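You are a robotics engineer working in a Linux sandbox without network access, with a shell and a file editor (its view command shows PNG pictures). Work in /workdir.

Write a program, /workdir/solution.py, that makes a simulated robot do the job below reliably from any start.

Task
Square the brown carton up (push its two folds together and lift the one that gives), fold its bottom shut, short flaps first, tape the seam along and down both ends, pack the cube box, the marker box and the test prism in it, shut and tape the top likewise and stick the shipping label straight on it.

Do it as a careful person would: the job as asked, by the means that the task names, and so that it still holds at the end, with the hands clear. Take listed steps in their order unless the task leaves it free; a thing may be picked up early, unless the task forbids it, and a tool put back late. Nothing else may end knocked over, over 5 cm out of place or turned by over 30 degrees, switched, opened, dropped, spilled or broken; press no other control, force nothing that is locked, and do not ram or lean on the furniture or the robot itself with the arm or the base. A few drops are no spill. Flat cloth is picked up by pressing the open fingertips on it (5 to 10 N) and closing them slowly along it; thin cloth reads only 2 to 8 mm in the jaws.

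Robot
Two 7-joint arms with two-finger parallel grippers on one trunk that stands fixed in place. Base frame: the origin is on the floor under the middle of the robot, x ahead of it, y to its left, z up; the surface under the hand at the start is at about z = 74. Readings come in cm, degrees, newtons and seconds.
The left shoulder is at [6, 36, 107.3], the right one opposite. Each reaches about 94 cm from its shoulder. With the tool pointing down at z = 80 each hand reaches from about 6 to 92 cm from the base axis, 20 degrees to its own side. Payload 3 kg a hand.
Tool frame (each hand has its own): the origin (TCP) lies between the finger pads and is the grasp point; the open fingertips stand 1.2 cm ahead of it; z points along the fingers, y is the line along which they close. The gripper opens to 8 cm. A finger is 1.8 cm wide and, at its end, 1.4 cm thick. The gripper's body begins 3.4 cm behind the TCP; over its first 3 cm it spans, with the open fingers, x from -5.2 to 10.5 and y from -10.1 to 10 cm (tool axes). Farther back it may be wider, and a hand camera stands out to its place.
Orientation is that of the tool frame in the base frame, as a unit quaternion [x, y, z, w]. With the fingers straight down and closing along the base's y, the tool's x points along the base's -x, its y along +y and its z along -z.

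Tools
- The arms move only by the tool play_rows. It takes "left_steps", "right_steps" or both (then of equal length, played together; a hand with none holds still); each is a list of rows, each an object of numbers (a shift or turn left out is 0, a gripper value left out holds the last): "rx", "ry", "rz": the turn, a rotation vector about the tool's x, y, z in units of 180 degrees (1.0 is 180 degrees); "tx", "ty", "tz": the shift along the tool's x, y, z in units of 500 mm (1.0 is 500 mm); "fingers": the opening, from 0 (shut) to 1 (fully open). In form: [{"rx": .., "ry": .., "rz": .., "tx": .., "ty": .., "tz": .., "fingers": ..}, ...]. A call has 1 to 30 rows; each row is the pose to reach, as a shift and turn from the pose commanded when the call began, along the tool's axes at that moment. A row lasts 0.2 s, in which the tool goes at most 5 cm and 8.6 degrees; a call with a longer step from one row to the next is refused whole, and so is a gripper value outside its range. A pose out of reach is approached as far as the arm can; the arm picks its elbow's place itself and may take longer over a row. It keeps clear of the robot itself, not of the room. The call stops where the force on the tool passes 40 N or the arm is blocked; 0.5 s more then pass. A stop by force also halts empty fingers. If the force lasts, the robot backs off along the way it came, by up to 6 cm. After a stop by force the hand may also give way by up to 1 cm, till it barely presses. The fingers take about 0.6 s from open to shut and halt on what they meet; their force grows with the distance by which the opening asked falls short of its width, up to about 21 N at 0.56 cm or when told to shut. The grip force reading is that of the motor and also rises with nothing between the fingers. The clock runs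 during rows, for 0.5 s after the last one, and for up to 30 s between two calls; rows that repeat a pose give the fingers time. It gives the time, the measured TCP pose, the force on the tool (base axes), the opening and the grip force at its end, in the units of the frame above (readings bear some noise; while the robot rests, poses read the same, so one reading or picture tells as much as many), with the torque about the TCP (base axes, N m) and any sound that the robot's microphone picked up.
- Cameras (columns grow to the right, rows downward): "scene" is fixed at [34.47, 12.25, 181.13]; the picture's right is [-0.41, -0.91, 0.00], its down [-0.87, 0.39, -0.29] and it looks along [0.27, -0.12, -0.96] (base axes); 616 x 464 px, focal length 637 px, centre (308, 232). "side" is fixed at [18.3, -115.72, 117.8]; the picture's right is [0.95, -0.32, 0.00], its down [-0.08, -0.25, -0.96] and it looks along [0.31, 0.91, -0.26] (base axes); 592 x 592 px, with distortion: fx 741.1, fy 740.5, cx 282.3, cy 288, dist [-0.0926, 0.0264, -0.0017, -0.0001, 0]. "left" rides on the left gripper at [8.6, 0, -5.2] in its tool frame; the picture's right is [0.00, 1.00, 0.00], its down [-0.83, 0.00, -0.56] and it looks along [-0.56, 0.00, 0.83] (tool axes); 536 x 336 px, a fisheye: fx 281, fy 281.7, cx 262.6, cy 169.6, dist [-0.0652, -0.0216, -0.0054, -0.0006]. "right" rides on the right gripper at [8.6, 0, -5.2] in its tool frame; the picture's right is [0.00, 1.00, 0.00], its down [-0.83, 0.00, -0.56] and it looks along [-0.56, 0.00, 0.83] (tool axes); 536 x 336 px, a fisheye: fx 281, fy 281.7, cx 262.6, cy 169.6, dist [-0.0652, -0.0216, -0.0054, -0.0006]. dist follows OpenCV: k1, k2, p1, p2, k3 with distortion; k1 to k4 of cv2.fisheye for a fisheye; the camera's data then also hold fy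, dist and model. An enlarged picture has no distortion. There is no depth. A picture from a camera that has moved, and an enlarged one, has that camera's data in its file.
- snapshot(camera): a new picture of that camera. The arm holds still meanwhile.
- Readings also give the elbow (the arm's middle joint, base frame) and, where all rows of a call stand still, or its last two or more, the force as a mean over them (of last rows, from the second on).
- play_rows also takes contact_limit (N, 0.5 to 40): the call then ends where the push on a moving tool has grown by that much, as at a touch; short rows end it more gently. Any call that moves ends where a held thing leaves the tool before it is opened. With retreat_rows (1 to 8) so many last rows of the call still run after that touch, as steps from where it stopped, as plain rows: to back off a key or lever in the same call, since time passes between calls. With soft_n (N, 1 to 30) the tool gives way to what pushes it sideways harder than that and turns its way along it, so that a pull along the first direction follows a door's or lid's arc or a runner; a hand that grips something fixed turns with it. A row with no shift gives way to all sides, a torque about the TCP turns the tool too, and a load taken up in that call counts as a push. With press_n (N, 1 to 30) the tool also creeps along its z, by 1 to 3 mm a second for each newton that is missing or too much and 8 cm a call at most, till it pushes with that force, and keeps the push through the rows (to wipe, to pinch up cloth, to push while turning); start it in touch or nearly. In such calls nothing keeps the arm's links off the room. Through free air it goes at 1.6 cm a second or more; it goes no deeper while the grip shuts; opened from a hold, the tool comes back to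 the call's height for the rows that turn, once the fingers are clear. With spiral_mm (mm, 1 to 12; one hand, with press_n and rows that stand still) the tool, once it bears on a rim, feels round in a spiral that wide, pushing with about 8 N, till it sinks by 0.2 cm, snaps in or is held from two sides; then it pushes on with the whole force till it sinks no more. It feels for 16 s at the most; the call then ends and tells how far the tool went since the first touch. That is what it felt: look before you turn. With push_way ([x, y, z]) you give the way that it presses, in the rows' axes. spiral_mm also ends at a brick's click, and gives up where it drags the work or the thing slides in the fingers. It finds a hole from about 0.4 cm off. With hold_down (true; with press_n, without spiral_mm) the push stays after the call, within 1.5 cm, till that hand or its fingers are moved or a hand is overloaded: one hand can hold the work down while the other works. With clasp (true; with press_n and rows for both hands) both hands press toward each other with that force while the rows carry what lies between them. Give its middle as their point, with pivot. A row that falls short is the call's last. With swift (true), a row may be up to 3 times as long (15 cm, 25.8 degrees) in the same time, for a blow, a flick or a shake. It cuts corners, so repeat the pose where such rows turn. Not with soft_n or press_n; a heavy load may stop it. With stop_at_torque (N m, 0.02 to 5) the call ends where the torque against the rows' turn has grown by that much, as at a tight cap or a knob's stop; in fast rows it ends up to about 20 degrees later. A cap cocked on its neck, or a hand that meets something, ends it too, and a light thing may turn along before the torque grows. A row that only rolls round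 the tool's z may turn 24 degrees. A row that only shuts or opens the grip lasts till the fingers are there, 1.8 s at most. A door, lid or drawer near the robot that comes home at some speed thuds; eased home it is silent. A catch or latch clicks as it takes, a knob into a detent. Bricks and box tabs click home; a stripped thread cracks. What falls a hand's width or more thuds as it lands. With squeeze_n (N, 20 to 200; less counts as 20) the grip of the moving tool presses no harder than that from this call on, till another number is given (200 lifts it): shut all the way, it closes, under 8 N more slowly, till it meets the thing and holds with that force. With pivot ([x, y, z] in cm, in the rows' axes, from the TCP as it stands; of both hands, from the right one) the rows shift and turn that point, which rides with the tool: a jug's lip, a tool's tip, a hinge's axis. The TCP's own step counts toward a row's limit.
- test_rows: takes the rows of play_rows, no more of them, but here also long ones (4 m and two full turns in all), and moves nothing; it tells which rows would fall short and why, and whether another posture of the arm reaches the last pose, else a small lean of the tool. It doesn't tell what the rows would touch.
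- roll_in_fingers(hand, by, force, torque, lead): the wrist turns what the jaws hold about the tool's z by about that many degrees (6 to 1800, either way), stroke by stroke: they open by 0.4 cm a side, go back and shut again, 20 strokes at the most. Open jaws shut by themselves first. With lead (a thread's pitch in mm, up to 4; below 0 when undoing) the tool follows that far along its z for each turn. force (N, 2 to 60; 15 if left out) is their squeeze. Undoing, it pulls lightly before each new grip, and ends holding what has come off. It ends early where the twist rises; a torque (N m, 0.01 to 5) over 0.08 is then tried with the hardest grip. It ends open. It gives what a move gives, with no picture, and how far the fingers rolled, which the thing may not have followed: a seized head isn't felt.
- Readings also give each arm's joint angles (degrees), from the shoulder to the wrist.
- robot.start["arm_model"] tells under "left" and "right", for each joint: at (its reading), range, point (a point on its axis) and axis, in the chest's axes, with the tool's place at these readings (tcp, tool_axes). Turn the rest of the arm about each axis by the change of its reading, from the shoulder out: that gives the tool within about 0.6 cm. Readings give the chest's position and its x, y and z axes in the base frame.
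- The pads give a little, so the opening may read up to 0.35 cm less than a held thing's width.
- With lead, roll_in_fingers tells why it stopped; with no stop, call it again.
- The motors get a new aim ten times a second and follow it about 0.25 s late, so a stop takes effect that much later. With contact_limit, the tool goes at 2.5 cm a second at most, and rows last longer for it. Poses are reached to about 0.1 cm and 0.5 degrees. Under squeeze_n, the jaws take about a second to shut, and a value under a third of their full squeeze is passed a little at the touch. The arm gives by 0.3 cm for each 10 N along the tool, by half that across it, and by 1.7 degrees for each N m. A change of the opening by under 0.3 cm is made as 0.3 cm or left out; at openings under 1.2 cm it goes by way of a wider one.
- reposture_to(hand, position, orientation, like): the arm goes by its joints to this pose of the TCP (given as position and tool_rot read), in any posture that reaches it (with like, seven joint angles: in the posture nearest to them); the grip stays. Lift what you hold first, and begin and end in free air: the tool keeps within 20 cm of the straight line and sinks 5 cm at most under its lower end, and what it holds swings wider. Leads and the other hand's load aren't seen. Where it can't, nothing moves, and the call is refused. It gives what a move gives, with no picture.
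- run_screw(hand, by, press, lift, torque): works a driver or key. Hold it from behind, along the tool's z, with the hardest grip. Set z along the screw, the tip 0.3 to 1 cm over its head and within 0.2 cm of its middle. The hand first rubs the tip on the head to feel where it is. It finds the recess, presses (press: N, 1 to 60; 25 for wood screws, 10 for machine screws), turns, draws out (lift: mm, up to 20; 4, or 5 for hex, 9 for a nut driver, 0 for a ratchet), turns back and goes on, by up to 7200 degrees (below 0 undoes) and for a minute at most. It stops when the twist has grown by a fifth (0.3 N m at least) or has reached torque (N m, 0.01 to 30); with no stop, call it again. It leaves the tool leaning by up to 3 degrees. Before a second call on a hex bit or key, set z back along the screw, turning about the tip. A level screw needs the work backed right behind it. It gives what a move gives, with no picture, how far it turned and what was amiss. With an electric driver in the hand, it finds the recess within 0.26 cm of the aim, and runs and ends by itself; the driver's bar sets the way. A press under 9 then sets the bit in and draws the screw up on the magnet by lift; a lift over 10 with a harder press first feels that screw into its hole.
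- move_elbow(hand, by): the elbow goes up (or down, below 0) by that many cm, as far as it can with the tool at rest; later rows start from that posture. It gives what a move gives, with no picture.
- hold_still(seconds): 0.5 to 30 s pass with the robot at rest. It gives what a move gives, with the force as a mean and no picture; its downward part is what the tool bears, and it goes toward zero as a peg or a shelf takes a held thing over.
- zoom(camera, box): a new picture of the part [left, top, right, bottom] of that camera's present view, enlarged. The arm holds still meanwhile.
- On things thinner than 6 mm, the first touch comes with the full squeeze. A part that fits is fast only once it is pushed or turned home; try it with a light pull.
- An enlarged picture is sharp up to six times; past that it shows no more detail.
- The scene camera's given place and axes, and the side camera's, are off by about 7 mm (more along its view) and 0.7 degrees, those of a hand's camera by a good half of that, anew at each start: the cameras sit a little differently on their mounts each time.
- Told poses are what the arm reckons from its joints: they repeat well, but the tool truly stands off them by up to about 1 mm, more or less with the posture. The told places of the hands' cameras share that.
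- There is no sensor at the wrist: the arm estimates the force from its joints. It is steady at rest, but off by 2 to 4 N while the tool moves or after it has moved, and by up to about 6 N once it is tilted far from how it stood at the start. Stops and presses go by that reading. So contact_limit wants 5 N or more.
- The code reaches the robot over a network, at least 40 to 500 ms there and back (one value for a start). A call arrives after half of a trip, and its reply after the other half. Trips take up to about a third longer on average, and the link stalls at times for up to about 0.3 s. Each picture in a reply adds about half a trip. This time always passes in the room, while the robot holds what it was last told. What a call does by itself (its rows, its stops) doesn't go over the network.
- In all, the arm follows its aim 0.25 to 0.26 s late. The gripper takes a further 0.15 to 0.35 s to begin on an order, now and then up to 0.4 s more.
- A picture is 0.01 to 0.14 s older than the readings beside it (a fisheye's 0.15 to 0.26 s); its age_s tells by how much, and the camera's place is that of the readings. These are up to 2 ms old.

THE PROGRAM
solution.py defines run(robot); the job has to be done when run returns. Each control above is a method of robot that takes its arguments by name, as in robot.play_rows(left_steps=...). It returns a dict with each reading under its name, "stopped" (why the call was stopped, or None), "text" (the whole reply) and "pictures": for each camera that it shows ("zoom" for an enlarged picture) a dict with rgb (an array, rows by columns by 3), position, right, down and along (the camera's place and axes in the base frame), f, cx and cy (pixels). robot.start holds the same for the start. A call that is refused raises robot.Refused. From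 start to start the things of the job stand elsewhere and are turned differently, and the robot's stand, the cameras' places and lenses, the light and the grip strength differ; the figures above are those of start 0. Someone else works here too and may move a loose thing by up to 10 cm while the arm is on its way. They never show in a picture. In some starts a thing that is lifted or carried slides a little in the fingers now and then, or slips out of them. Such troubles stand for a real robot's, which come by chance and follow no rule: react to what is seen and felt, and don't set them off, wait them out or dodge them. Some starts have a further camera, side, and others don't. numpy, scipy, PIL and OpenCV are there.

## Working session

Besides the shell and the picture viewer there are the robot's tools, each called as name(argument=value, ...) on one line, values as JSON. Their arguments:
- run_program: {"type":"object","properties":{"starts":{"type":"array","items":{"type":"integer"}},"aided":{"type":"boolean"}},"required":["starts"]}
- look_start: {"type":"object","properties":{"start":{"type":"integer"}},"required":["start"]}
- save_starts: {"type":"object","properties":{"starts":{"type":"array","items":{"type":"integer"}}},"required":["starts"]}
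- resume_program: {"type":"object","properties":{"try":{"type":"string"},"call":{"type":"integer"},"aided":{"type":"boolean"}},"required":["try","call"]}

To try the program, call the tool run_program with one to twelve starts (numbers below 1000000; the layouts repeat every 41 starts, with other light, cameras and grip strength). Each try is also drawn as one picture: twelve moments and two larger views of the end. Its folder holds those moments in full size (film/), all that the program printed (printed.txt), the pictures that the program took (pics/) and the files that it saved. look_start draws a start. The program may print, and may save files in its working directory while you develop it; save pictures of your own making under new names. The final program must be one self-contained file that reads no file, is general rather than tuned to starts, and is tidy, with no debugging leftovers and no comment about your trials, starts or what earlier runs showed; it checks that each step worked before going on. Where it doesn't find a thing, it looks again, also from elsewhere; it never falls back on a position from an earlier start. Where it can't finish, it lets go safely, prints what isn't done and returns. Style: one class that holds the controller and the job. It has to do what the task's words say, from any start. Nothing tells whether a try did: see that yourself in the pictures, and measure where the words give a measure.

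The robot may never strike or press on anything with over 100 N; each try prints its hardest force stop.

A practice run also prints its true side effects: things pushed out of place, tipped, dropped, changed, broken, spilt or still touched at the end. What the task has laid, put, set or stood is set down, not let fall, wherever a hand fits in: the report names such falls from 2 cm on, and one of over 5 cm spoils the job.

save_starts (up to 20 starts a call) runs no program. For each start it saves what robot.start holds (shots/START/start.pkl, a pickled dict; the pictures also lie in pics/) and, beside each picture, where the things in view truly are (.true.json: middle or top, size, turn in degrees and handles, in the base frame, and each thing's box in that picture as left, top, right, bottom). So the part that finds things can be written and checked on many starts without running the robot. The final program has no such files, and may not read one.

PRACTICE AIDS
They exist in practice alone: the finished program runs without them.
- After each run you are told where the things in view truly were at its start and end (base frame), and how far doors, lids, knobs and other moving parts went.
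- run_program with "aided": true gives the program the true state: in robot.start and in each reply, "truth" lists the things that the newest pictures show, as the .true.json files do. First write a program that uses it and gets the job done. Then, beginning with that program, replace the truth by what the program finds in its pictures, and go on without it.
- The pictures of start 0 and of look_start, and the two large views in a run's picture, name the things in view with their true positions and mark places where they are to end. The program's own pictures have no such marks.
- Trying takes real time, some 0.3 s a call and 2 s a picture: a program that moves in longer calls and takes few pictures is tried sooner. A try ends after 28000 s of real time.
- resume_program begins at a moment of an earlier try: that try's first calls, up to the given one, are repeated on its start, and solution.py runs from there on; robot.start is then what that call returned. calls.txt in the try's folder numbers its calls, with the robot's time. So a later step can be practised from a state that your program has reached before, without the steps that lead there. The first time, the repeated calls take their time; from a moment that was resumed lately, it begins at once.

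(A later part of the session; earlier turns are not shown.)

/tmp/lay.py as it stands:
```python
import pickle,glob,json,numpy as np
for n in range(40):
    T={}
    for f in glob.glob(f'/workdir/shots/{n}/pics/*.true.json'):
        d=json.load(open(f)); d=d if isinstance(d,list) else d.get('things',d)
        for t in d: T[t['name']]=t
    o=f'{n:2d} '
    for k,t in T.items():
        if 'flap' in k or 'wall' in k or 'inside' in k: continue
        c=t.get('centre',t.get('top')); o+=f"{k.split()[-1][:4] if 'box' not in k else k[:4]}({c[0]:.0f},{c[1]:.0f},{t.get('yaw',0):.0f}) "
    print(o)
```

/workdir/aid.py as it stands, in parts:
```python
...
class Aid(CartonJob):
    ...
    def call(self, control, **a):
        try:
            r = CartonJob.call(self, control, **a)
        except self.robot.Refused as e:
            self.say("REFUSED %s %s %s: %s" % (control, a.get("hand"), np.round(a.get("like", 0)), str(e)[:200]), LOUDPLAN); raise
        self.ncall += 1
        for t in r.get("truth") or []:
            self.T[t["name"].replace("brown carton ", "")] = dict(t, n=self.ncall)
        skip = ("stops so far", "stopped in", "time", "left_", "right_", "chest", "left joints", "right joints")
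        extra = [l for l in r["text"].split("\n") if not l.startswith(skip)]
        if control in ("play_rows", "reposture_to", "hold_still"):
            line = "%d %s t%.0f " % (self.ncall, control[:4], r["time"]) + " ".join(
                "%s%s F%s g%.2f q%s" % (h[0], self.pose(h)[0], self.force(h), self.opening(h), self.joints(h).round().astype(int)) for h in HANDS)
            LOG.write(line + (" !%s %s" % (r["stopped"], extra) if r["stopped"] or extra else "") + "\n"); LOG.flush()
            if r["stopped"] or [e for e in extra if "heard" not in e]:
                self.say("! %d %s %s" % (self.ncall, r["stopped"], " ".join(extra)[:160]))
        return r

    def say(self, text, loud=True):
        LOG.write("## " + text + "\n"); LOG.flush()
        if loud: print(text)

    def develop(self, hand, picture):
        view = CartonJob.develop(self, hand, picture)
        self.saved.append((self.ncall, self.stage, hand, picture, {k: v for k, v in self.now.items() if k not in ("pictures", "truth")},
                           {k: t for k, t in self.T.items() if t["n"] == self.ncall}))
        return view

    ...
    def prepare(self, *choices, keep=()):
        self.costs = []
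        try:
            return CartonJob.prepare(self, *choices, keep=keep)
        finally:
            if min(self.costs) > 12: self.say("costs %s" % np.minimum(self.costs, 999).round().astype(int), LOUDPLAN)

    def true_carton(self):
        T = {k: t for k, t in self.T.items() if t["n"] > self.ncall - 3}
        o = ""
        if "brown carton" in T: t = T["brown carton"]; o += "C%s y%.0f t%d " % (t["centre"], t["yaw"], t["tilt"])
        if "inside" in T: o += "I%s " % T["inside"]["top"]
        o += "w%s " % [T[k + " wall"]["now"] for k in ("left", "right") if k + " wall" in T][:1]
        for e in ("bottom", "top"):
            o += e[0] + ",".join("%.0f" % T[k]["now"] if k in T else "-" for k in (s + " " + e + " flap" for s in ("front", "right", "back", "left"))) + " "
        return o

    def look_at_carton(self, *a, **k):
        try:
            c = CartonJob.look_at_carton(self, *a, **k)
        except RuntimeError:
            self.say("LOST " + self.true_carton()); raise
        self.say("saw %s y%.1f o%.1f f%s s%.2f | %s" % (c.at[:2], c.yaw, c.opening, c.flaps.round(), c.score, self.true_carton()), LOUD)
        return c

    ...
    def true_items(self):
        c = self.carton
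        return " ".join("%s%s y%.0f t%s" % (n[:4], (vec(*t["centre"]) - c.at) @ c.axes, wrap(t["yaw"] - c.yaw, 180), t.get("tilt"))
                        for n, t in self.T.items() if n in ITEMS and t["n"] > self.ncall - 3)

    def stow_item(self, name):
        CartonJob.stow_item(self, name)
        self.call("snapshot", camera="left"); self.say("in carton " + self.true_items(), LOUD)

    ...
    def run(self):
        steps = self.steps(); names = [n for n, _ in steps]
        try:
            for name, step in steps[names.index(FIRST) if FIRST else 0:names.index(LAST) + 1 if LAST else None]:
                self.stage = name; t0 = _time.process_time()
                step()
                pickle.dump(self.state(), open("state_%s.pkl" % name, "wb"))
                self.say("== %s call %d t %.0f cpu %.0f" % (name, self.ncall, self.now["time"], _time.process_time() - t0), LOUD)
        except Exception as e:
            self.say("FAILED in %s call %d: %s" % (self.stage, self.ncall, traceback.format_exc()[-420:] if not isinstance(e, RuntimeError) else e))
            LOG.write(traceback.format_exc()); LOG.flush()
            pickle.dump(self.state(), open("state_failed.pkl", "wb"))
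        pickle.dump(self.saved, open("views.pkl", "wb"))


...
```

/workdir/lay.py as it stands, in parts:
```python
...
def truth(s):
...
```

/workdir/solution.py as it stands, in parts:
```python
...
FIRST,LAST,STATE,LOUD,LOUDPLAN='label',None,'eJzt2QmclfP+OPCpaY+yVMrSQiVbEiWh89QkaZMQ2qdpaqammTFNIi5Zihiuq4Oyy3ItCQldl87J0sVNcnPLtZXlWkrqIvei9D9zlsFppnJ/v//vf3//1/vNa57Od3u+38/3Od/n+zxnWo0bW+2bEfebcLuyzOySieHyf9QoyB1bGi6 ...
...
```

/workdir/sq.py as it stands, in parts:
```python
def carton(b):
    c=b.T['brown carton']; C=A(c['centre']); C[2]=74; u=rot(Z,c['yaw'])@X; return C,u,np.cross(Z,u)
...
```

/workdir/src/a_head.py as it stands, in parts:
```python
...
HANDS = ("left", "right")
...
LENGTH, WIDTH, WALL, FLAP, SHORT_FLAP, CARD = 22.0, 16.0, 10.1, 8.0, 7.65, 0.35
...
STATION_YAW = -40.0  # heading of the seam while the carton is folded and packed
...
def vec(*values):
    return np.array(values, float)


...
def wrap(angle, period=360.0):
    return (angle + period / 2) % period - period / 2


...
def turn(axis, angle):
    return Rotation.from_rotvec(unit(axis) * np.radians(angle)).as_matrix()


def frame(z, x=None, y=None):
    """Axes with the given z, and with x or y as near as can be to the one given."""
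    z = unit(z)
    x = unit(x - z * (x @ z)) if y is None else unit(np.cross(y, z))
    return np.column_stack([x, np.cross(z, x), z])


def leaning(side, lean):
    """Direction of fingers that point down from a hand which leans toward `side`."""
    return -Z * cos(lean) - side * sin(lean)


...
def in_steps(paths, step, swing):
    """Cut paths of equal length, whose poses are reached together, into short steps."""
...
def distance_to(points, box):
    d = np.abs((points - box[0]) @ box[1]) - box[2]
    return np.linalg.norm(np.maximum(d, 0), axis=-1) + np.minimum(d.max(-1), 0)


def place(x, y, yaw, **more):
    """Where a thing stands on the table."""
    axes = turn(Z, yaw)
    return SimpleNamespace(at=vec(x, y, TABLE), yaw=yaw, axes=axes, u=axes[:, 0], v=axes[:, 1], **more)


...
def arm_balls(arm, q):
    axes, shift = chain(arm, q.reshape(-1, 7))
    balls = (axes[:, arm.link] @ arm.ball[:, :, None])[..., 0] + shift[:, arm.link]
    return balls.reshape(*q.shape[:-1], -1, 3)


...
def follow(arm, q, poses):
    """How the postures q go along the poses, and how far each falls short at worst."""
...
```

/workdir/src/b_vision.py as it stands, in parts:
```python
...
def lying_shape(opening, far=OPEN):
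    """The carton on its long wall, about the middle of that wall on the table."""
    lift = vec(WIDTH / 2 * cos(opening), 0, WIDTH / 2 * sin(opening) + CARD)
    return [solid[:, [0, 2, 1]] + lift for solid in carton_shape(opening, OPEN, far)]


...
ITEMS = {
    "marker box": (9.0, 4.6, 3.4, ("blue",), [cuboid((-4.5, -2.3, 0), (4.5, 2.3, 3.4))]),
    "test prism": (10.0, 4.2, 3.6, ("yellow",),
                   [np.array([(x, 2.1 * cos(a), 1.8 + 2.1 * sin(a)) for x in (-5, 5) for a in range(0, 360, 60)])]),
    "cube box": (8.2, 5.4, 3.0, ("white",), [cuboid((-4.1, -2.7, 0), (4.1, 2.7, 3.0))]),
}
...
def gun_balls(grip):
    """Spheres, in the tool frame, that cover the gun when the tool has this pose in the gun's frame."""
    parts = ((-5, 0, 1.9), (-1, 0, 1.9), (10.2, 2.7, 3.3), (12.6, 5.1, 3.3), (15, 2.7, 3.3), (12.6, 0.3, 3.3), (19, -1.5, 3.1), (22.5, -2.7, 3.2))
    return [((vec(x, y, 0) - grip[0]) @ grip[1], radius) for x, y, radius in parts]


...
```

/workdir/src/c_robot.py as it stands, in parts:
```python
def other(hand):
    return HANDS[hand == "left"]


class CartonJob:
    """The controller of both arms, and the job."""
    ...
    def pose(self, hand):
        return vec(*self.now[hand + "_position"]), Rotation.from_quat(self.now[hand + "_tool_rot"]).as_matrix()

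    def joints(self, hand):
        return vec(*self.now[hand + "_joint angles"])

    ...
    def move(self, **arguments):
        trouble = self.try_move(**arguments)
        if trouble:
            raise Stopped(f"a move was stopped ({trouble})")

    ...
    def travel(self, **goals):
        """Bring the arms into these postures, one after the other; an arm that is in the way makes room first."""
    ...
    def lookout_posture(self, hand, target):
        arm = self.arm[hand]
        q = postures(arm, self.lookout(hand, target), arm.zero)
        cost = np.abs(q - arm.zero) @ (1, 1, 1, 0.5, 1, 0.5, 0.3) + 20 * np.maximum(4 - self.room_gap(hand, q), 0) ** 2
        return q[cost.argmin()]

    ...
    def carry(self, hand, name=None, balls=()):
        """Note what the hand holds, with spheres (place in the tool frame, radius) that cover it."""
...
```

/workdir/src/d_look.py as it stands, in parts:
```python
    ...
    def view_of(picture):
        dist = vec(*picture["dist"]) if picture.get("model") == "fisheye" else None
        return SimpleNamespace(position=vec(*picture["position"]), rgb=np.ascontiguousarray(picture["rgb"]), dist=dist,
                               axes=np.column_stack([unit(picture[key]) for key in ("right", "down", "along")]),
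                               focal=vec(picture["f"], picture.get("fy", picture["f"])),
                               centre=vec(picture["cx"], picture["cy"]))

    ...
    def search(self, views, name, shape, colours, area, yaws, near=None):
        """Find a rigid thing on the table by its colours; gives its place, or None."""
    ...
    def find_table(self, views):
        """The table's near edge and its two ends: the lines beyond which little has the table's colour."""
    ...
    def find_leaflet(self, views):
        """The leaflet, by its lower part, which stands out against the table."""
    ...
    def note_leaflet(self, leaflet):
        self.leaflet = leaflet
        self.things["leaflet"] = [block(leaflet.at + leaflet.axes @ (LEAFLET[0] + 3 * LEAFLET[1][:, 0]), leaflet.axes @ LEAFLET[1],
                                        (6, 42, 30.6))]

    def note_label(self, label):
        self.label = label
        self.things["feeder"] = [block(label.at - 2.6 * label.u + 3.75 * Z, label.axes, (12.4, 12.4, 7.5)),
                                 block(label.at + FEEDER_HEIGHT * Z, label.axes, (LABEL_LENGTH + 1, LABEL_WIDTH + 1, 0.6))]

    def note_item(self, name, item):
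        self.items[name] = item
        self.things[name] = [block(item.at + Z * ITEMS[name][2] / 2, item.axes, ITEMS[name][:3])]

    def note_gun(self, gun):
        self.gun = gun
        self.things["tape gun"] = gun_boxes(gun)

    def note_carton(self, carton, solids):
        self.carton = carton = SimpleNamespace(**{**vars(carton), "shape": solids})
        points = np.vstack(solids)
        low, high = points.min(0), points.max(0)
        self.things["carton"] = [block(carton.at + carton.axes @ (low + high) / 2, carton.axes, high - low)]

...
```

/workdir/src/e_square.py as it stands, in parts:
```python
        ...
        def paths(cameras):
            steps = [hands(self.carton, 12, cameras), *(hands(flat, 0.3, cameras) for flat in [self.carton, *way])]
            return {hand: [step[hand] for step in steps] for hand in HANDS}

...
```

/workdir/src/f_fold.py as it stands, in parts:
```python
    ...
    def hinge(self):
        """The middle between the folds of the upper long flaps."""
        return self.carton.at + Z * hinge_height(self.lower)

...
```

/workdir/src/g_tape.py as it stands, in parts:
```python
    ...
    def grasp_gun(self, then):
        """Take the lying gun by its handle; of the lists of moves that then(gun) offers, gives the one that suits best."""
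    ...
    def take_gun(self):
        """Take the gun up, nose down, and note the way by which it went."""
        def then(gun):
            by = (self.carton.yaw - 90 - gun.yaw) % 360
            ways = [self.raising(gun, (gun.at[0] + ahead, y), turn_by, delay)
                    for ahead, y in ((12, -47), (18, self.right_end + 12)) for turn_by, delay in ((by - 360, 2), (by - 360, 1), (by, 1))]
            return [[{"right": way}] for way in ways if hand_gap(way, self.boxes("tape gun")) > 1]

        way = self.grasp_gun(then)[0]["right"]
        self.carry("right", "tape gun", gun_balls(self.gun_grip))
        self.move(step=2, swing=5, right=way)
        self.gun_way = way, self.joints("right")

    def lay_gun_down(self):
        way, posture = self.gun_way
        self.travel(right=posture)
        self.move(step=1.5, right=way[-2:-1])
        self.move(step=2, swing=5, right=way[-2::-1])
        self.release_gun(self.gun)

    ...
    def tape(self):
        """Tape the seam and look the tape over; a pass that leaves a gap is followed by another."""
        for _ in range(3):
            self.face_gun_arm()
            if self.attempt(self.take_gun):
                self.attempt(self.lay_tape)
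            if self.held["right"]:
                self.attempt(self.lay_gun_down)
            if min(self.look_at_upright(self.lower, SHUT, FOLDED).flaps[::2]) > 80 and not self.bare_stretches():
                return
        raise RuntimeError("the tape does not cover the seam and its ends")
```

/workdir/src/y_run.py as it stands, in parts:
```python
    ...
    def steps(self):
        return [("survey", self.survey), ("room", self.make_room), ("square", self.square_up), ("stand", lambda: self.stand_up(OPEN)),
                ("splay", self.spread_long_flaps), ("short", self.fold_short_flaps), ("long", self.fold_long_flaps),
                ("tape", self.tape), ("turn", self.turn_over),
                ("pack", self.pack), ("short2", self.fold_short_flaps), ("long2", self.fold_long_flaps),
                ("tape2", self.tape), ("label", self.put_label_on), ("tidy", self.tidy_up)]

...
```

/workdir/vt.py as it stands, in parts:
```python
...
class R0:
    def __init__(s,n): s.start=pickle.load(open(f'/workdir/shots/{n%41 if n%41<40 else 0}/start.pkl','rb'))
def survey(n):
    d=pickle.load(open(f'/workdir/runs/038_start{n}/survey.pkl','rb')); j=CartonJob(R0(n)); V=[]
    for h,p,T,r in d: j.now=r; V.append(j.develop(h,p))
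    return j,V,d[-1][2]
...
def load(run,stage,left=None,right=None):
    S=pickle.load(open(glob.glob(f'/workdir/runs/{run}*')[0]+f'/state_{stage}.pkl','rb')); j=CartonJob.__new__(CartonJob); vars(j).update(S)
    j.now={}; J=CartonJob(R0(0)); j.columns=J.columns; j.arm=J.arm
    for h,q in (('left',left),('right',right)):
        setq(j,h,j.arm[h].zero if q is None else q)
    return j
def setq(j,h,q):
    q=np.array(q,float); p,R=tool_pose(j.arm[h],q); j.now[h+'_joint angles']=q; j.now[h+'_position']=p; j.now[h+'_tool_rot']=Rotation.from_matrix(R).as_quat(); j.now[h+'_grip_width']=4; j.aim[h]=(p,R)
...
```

```bash
cd /workdir; python - <<'E'
def sub(f,a,b,n=1):
    s=open(f).read(); assert s.count(a)>=1,(f,a); open(f,'w').write(s.replace(a,b) if n==0 else s.replace(a,b,n))
c='src/c_robot.py'
sub(c,'''            if self.held[hand] and (emptied or re.search(rf"{hand} hand\\W+the held thing left", reply["text"])):
''','''            told = "the held thing left" in reply["text"] and f"({other(hand)} hand)" not in reply["text"]
            if self.held[hand] and (emptied or told):
''')
g='src/g_tape.py'
sub(g,'''        way = self.grasp_gun(then)[0]["right"]
        self.carry("right", "tape gun", gun_balls(self.gun_grip))
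        self.move(step=2, swing=5, right=way)
        self.gun_way = way, self.joints("right")
''','''        self.gun_way = self.grasp_gun(then)[0]["right"]
        self.carry("right", "tape gun", gun_balls(self.gun_grip))
        self.move(step=2, swing=5, right=self.gun_way)
''')
sub(g,'''        way, posture = self.gun_way
        self.travel(right=posture)
        self.move(step=1.5, right=way[-2:-1])
        self.move(step=2, swing=5, right=way[-2::-1])
''','''        way = self.gun_way[::-1]
        self.prepare({"right": way})
        self.move(step=1.5, right=way[:2])
        self.move(step=2, swing=5, right=way[2:])
''')
sub(g,'''            if self.held["right"]:
                self.attempt(self.lay_gun_down)
''','''            if self.held["right"] and not self.attempt(self.lay_gun_down) and self.held["right"]:
                self.lay_gun_down()
''')
a='aid.py'
sub(a,'''            self.say("REFUSED %s %s %s: %s" % (control, a.get("hand"), np.round(a.get("like", 0)), str(e)[:200]), LOUDPLAN); raise
''','''            self.say("REFUSED %s %s %s: %s" % (control, a.get("hand"), np.round(a.get("like", 0)), str(e)[:200]), LOUDPLAN or control == "play_rows"); raise
        except Stopped as e:
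            self.ncall += 1; self.say("!! %d %s: %s" % (self.ncall, e, self.now["stopped"])); raise
''')
sub(a,'''            self.T[t["name"].replace("brown carton ", "")] = dict(t, n=self.ncall)
''','''            name = t["name"].replace("brown carton ", ""); old = self.T.get(name)
            if old and "centre" in t and (name in ITEMS and self.stage != "pack" and "2" not in self.stage and self.stage not in ("label", "tidy") or name == "label feeder") \\
                    and np.linalg.norm(np.subtract(t["centre"], old["centre"])) > 1:
                self.say("JUMP %s %s -> %s calls %d..%d" % (name, old["centre"], t["centre"], old["n"], self.ncall))
            self.T[name] = dict(t, n=self.ncall)
''')
sub(a,'''            if r["stopped"] or [e for e in extra if "heard" not in e]:
                self.say("! %d %s %s" % (self.ncall, r["stopped"], " ".join(extra)[:160]))
''','''            usual = r["stopped"] and ("as much as was asked" in r["stopped"] or "held thing left" in r["stopped"])
            if r["stopped"] and not usual or [e for e in extra if "heard" not in e] or "thud" in r["text"]:
                self.say("! %d %s %s" % (self.ncall, (r["stopped"] or "")[:90], " ".join(extra)[:120]))
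''')
sub(a,'''            return CartonJob.prepare(self, *choices, keep=keep)
''','''            best = CartonJob.prepare(self, *choices, keep=keep)
            import sys; who = sys._getframe(1).f_code.co_name
            if HOVER and who in ("open_walls", "drag_flat", "clasp", "pinch_and_stand", "at_long_flaps", "fold_short_flap", "swivel", "lay_tape", "stow_item", "stick_label"):
                for hand in choices[best]:
                    self.picture(hand); self.saved[-1] += (who, self.carton)
                t = self.T.get("inside"); self.say("hover %s est %s y%.0f | %s" % (who, self.carton.at[:2], self.carton.yaw, self.true_carton()), False)
                self.in_hand(who)
            return best
''')
sub(a,'''    def true_carton(self):''','''    def in_hand(self, tag):
        for hand in HANDS:
            t = self.T.get({"tape gun": "red tape gun", "label": "shipping label"}.get(self.held[hand], self.held[hand]))
            if t and t["n"] > self.ncall - 3:
                p, R = self.pose(hand)
                if self.held[hand] == "tape gun":
                    G = lambda x: self.gun_grip[0] + self.gun_grip[1] @ R.T @ (np.ravel(x)[:3] - p)
                    self.say("gun %s handle %s centre %s" % (tag, G(t.get("handles", t["centre"])), G(t["centre"])), LOUD)
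                else:
                    self.say("held %s %s y%s t%s" % (self.held[hand], R.T @ (t["centre"] - p), t["yaw"], t["tilt"]), LOUD)

    def attempt(self, action, *a, **k):
        def told():
            try: action(*a, **k)
            except Stopped as e:
                self.say("STOPPED %d in %s: %s" % (self.ncall, action.__name__, str(e)[:150])); raise
        return CartonJob.attempt(self, told)

    def lay_tape(self):
        self.sounds = []; n = self.ncall
        CartonJob.lay_tape(self)
        if HOVER: self.call("snapshot", camera="right"); self.in_hand("after")

    def bare_stretches(self):
        b = CartonJob.bare_stretches(self); self.say("bare %d" % b, LOUD or b); return b

    def lies_in_carton(self, name):
        b = CartonJob.lies_in_carton(self, name); self.say("in carton %s %s" % (b, self.true_items()), LOUD or not b); return b

    def label_skew(self):
        s = CartonJob.label_skew(self); t = self.T["shipping label"]
        self.say("skew %.1f true %s %.0f" % (s, (vec(*t["centre"]) - self.carton.at) @ self.carton.axes, wrap(t["yaw"] + 90 - self.T["brown carton"]["yaw"]))); return s

    def true_carton(self):''')
s=open(a).read(); i=s.index('    def stow_item'); j=s.index('    def survey'); s=s[:i]+s[j:]
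s=s.replace('''f.flaps.round(), c.score, self.true_carton()), LOUD)''','XX').replace('c.score, self.true_carton()), LOUD)','c.score, self.true_carton()), False)')
s=s.replace('''self.say("== %s call %d t %.0f cpu %.0f" % (name, self.ncall, self.now["time"], _time.process_time() - t0), LOUD)''','''self.say("== %s call %d t %.0f cpu %.0f" % (name, self.ncall, self.now["time"], _time.process_time() - t0), False); done.append("%s %d" % (name, self.ncall))''')
s=s.replace('''names = [n for n, _ in steps]
''','''names = [n for n, _ in steps]; done = []
''').replace('''        pickle.dump(self.saved,''','''        print("done:", ", ".join(done))
        pickle.dump(self.saved,''')
open(a,'w').write(s)
sub('mk','''LOUD,LOUDPLAN={''','''LOUD,LOUDPLAN,HOVER={''')
sub('mk','''{"plans" in o}''','''{"plans" in o},{"hover" in o}''')
E
cat > dry.py <<'E'
"""kinematic dry run over layouts: python dry.py 0 1 2"""
from vt import *
import sys, json, traceback
from lay import truth
def table(n):
    import json
    f=f'shots/{n}/pics/000_scene'; d=json.load(open(f+'.json')); im=cv2.imread(f+'.png')[:,:,::-1].astype(float)+4
    v=CartonJob.view_of({**d,'rgb':im}); return v
TAB=json.load(open('tab.json'))
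class Refused(Exception): pass
class Dry(CartonJob):
    def __init__(s,n):
        r=R0(n); r.Refused=Refused; CartonJob.__init__(s,r); s.now=dict(s.now); s.T=truth(n); s.n=n; s.notes=[]; s.op={'left':8,'right':8}; s.stage=''; s.legs=0
    def note(s,t):
        t=f'{s.stage}:{t}'
        if t not in s.notes: s.notes.append(t)
    def opening(s,h): return s.op[h]
    def force(s,h): s.fl=not getattr(s,'fl',0); return Z*0
    def wait(s,t): pass
    def picture(s,*a): return None
    def call(s,c,**a):
        assert c=='reposture_to',c; setq(s,a['hand'],a['like']); s.legs+=1; return {'stopped':None}
    def try_move(s,step=3.5,swing=7.5,rest=2,options=None,**paths):
        who=sys._getframe(1); who=who.f_back if who.f_code.co_name=='move' else who; name=who.f_code.co_name
        count=max(map(len,paths.values())); paths={h:[s.aim[h],*p]+[p[-1]]*(count-len(p)) for h,p in paths.items()}
        for h,p in in_steps(paths,3,7).items():
            tr,short=follow(s.arm[h],s.joints(h)[None],p)
            if short[0]>.6: s.note(f'{name} {h} short {short[0]:.0f}')
            balls=arm_balls(s.arm[h],tr[:,0]); 
            for k,bx in s.things.items():
                if k in('carton','label') or k=='tape gun' and name in('grasp_gun','slide_gun','withdraw','grip','lay_gun_down') or k=='feeder' and name in('take_label','grip') and s.stage=='label' or k==getattr(s,'item',0): continue
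                g=np.min([distance_to(balls,b)-s.arm[h].radius for b in bx],0)
                if g.min()<-.2: s.note(f'{name} {h} ball{g.min(0).argmin()} {k} {g.min():.0f}')
            setq(s,h,tr[-1,0]); s.aim[h]=p[-1][:2]
            if len(p[-1])>2: s.op[h]=p[-1][2]
        s.sounds.append('rip')
        if name=='grip' and s.op['right']==0: s.op['right']=2.15
        if name=='grip' and s.op['left']==0 and s.stage=='pack': s.op['left']=ITEMS[s.item][1]
    def prepare(s,*ch,keep=()):
        s.costs=[]; who=sys._getframe(1).f_code.co_name
        try: return CartonJob.prepare(s,*ch,keep=keep)
        finally:
            if min(s.costs)>22: s.note(f'{who} cost {min(s.costs):.0f}')
    def plan(s,keep=(),**p):
        r=CartonJob.plan(s,keep,**p); s.costs=getattr(s,'costs',[])+[r[0]]; return r
    def clasp(s,goals,*a):
        f=s.force; k=[0]
        def force(h): k[0]+=1; return s.carton.u*(-20 if k[0]==3 else 0)
        s.force=force; CartonJob.clasp(s,goals,*a); del s.force
    def survey(s):
        T=s.T; s.near_edge,s.left_end,s.right_end,lx,ly,lyaw=TAB[str(s.n)]
        s.station=place(max(55,s.near_edge+15),-10,STATION_YAW); s.note_leaflet(place(lx,ly,lyaw))
        g=T.get('red tape gun') or dict(handles=[[s.near_edge+15,-45,0]],yaw=0); s.note_gun(place(*g['handles'][0][:2],g['yaw']))
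        c=T['brown carton']; s.note_carton(place(*c['centre'][:2],c['yaw'],opening=2),lying_shape(2))
        l=T['shipping label']; s.note_label(place(*l['centre'][:2],l['yaw']-90))
        for k in ITEMS:
            if k in T: s.note_item(k,place(*T[k]['centre'][:2],T[k]['yaw']+90*(k=='test prism')))
            else: s.note('no '+k)
        s.home=dict(s.items); s.lookout_views(None)
    def lookout_views(s,*a,**k): s.travel(**{h:s.lookout_posture(h,s.station.at) for h in HANDS}); return []
    def look_at_carton(s,shape,extras,spread):
        s.lookout_views(); c=s.carton; e=extras[0]; c=place(*c.at[:2],c.yaw,opening=e[0],flaps=np.array(e[1:],float)); s.note_carton(c,shape(e)); return c
    def find_gun(s,v): return s.gun
    def find_label(s,v): return s.label
    def find_item(s,v,name): return s.home[name]
    def pack_item(s,name):
        s.item=name
        if name in s.home: CartonJob.pack_item(s,name)
        s.item=0
    def bare_stretches(s):
        top=s.hinge()+CARD*Z
        for hand,end in zip(HANDS,(-1,1)):
            out=end*s.carton.u; s.prepare(*({hand:[(top+13*side+17*Z,frame(leaning(side,5),x=side))]} for side in (turn(Z,by)@out for by in (0,-15,15))))
        return 0
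    def lies_in_carton(s,name):
        c=s.carton; s.prepare({"left":[(c.at-2*c.v+33*Z,frame(leaning(c.v,25),x=-c.v))]}); return True
    def label_skew(s): s.lookout_views(); return 0
def dry(n,until=None):
    j=Dry(n); t0=time.time()
    for name,step in j.steps():
        j.stage=name
        if name==until: return j
        try: step()
        except Exception as e:
            j.note('FAIL '+(str(e) if isinstance(e,RuntimeError) else traceback.format_exc()[-400:])+' in '+'>'.join(f.name for f in traceback.extract_tb(e.__traceback__)[1:5]))
            j.held=dict.fromkeys(HANDS)
            for h in HANDS: j.carry(h); setq(j,h,j.lookout_posture(h,j.station.at))
            if name in('room','square','stand','turn'): break
    print(n,'xe',j.near_edge,'st',j.station.at[:2],'legs',j.legs,'cpu %.0f'%(time.time()-t0),' | '.join(j.notes),flush=True)
    return j
if __name__=='__main__':
    for n in sys.argv[1:]: dry(int(n))
E
cat > t1.py <<'E'
from vt import *
import json
from lay import truth
out={}; ims=[]
for n in range(40):
    st=pickle.load(open(f'shots/{n}/start.pkl','rb')); j=CartonJob(R0(n)); T=truth(n)
    V=[j.develop(h,st['pictures'][h]) for h in HANDS]
    j.find_table(V)
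    try: lf=j.find_leaflet(V)
    except Exception as e: lf=None
    print(n,round(j.near_edge),round(j.left_end),round(j.right_end),lf and (lf.at[:2].round(),round(lf.yaw)),T.get('leaflet',{}).get('centre'),'gun' if 'red tape gun' in T else '', end=' | ')
    out[n]=[float(j.near_edge),float(j.left_end),float(j.right_end)]+([*map(float,lf.at[:2]),float(lf.yaw)] if lf else [float(j.near_edge)+40,-12,0])
json.dump(out,open('tab.json','w'))
E
OMP_NUM_THREADS=1 python t1.py
```

```text
0 39 52 -71 (array([78., -9.]), -9) None  | 1 52 47 -75 (array([91., -8.]), -1) None gun | 2 31 47 -77 (array([ 72., -17.]), -1) None  | 3 44 52 -72 (array([93., -1.]), -1) None  | 4 39 47 -77 (array([ 85., -23.]), 5) None gun | 5 39 46 -77 (array([85., -6.]), -2) None  | 6 49 46 -76 (array([ 94., -16.]), -4) None  | 7 49 47 -78 (array([ 95., -23.]), -1) None  | 8 38 47 -77 (array([ 89., -17.]), 1) None  | 9 40 52 -71 (array([88., -9.]), -2) None  | 10 44 47 -77 (array([ 92., -18.]), 0) None  | 11 41 47 -76 (array([ 77., -11.]), -6) [86.2, -11.7, 87.3]  | 12 48 56 -67 (array([98., -9.]), 0) None  | 13 44 46 -75 (array([84., -7.]), 1) None  | 14 49 52 -71 (array([ 99., -12.]), 0) None  | 15 39 47 -77 (array([ 82., -18.]), 0) None  | 16 39 52 -71 (array([ 81., -13.]), 3) None  | 17 49 57 -66 (array([ 94., -21.]), 9) None  | 18 39 47 -74 (array([ 82., -17.]), -1) None  | 19 39 57 -67 (array([79.,  6.]), -6) None  | 20 39 51 -73 (array([ 88., -12.]), -2) None  | 21 39 56 -65 (array([87., -7.]), 0) None  | 22 44 46 -77 (array([ 94., -26.]), -2) None gun | 23 39 46 -76 (array([ 88., -17.]), 2) None  | 24 38 47 -77 (array([ 83., -17.]), 1) None  | 25 49 51 -72 (array([ 93., -16.]), -5) None  | 26 46 52 -70 (array([ 88., -12.]), 2) None  | 27 44 47 -77 (array([ 91., -22.]), 3) None  | 28 39 47 -77 (array([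 80., -18.]), -5) None gun | 29 43 47 -77 (array([ 92., -17.]), 0) None  | 30 44 47 -76 (array([ 91., -19.]), 4) None gun | 31 39 41 -65 (array([88., -6.]), 1) None  | 32 50 47 -75 (array([ 98., -19.]), 2) None  | 33 39 47 -77 (array([ 86., -28.]), 6) None  | 34 32 47 -75 (array([ 74., -17.]), 0) None  | 35 45 57 -65 (array([ 88., -17.]), -3) None gun | 36 37 57 -66 None None gun | 37 40 52 -72 (array([ 86., -11.]), -2) None gun | 38 43 52 -74 (array([ 88., -13.]), -6) None  | 39 36 47 -77 (array([ 79., -23.]), -10) [88.3, -24.6, 87.3] gun | 
```

```bash
cd /workdir; export OMP_NUM_THREADS=1; (python dry.py 0 > v/d0.txt 2>&1 &) ; python dry.py 1; sleep 5; cat v/d0.txt
```

```text
1 xe 52.333333333333336 st [ 62.83 -13.  ] legs 84 cpu 23 tape:FAIL Traceback (most recent call last):
  File "/workdir/dry.py", line 83, in dry
    try: step()
         ~~~~^^
  File "job", line 1688, in tape
  File "job", line 1667, in face_gun_arm
AttributeError: 'types.SimpleNamespace' object has no attribute 'flaps'
 in tape>face_gun_arm | pack:stow_item cost 1915 | pack:FAIL the arms have no posture for the next move in pack>pack_item>pack_item>attempt | tape2:FAIL Traceback (most recent call last):
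  File "/workdir/dry.py", line 83, in dry
    try: step()
         ~~~~^^
  File "job", line 1688, in tape
  File "job", line 1667, in face_gun_arm
AttributeError: 'types.SimpleNamespace' object has no attribute 'flaps'
 in tape>face_gun_arm | label:take_label left ball23 test prism -1
0 xe 39.333333333333336 st [ 54.33 -13.  ] legs 101 cpu 26 tape:FAIL Traceback (most recent call last):
  File "/workdir/dry.py", line 83, in dry
    try: step()
         ~~~~^^
  File "job", line 1688, in tape
  File "job", line 1667, in face_gun_arm
AttributeError: 'types.SimpleNamespace' object has no attribute 'flaps'
 in tape>face_gun_arm | tape2:FAIL Traceback (most recent call last):
  File "/workdir/dry.py", line 83, in dry
    try: step()
         ~~~~^^
  File "job", line 1688, in tape
  File "job", line 1667, in face_gun_arm
AttributeError: 'types.SimpleNamespace' object has no attribute 'flaps'
 in tape>face_gun_arm
```

```bash
cd /workdir; export OMP_NUM_THREADS=1; python - <<'E'
def sub(f,a,b,n=1):
    s=open(f).read(); assert s.count(a)>=1,(f,a); open(f,'w').write(s.replace(a,b) if n==0 else s.replace(a,b,n))
sub('src/d_look.py','''        self.carton = carton = SimpleNamespace(**{**vars(carton), "shape": solids})''','''        self.carton = carton = SimpleNamespace(**{**vars(self.carton or carton), **vars(carton), "shape": solids})''')
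E
(python dry.py 0 2 > v/d0.txt 2>&1 &) ; python dry.py 34 5; sleep 8; cat v/d0.txt
```

```text
34 xe 31.666666666666668 st [ 51.17 -13.  ] legs 154 cpu 31 turn:clasp cost 26
5 xe 39.0 st [ 54. -13.] legs 150 cpu 31 square:open_walls left ball24 feeder -1 | tape:lay_tape cost 24 | pack:take_item left ball20 feeder -1 | pack:grip left ball20 feeder -1 | pack:withdraw left ball20 feeder -1 | tape2:play left ball20 feeder -0
0 xe 39.333333333333336 st [ 54.33 -13.  ] legs 148 cpu 31 
2 xe 30.666666666666657 st [ 50.17 -13.  ] legs 157 cpu 32 turn:clasp cost 32
```

```bash
cd /workdir; export OMP_NUM_THREADS=1; ./mk hover; cp -r src old/src_066; (nice python dry.py $(seq 0 2 39) > v/d0.txt 2>&1 &) ; (nice python dry.py $(seq 1 2 39) > v/d1.txt 2>&1 &)
```

```text
(no output)
```

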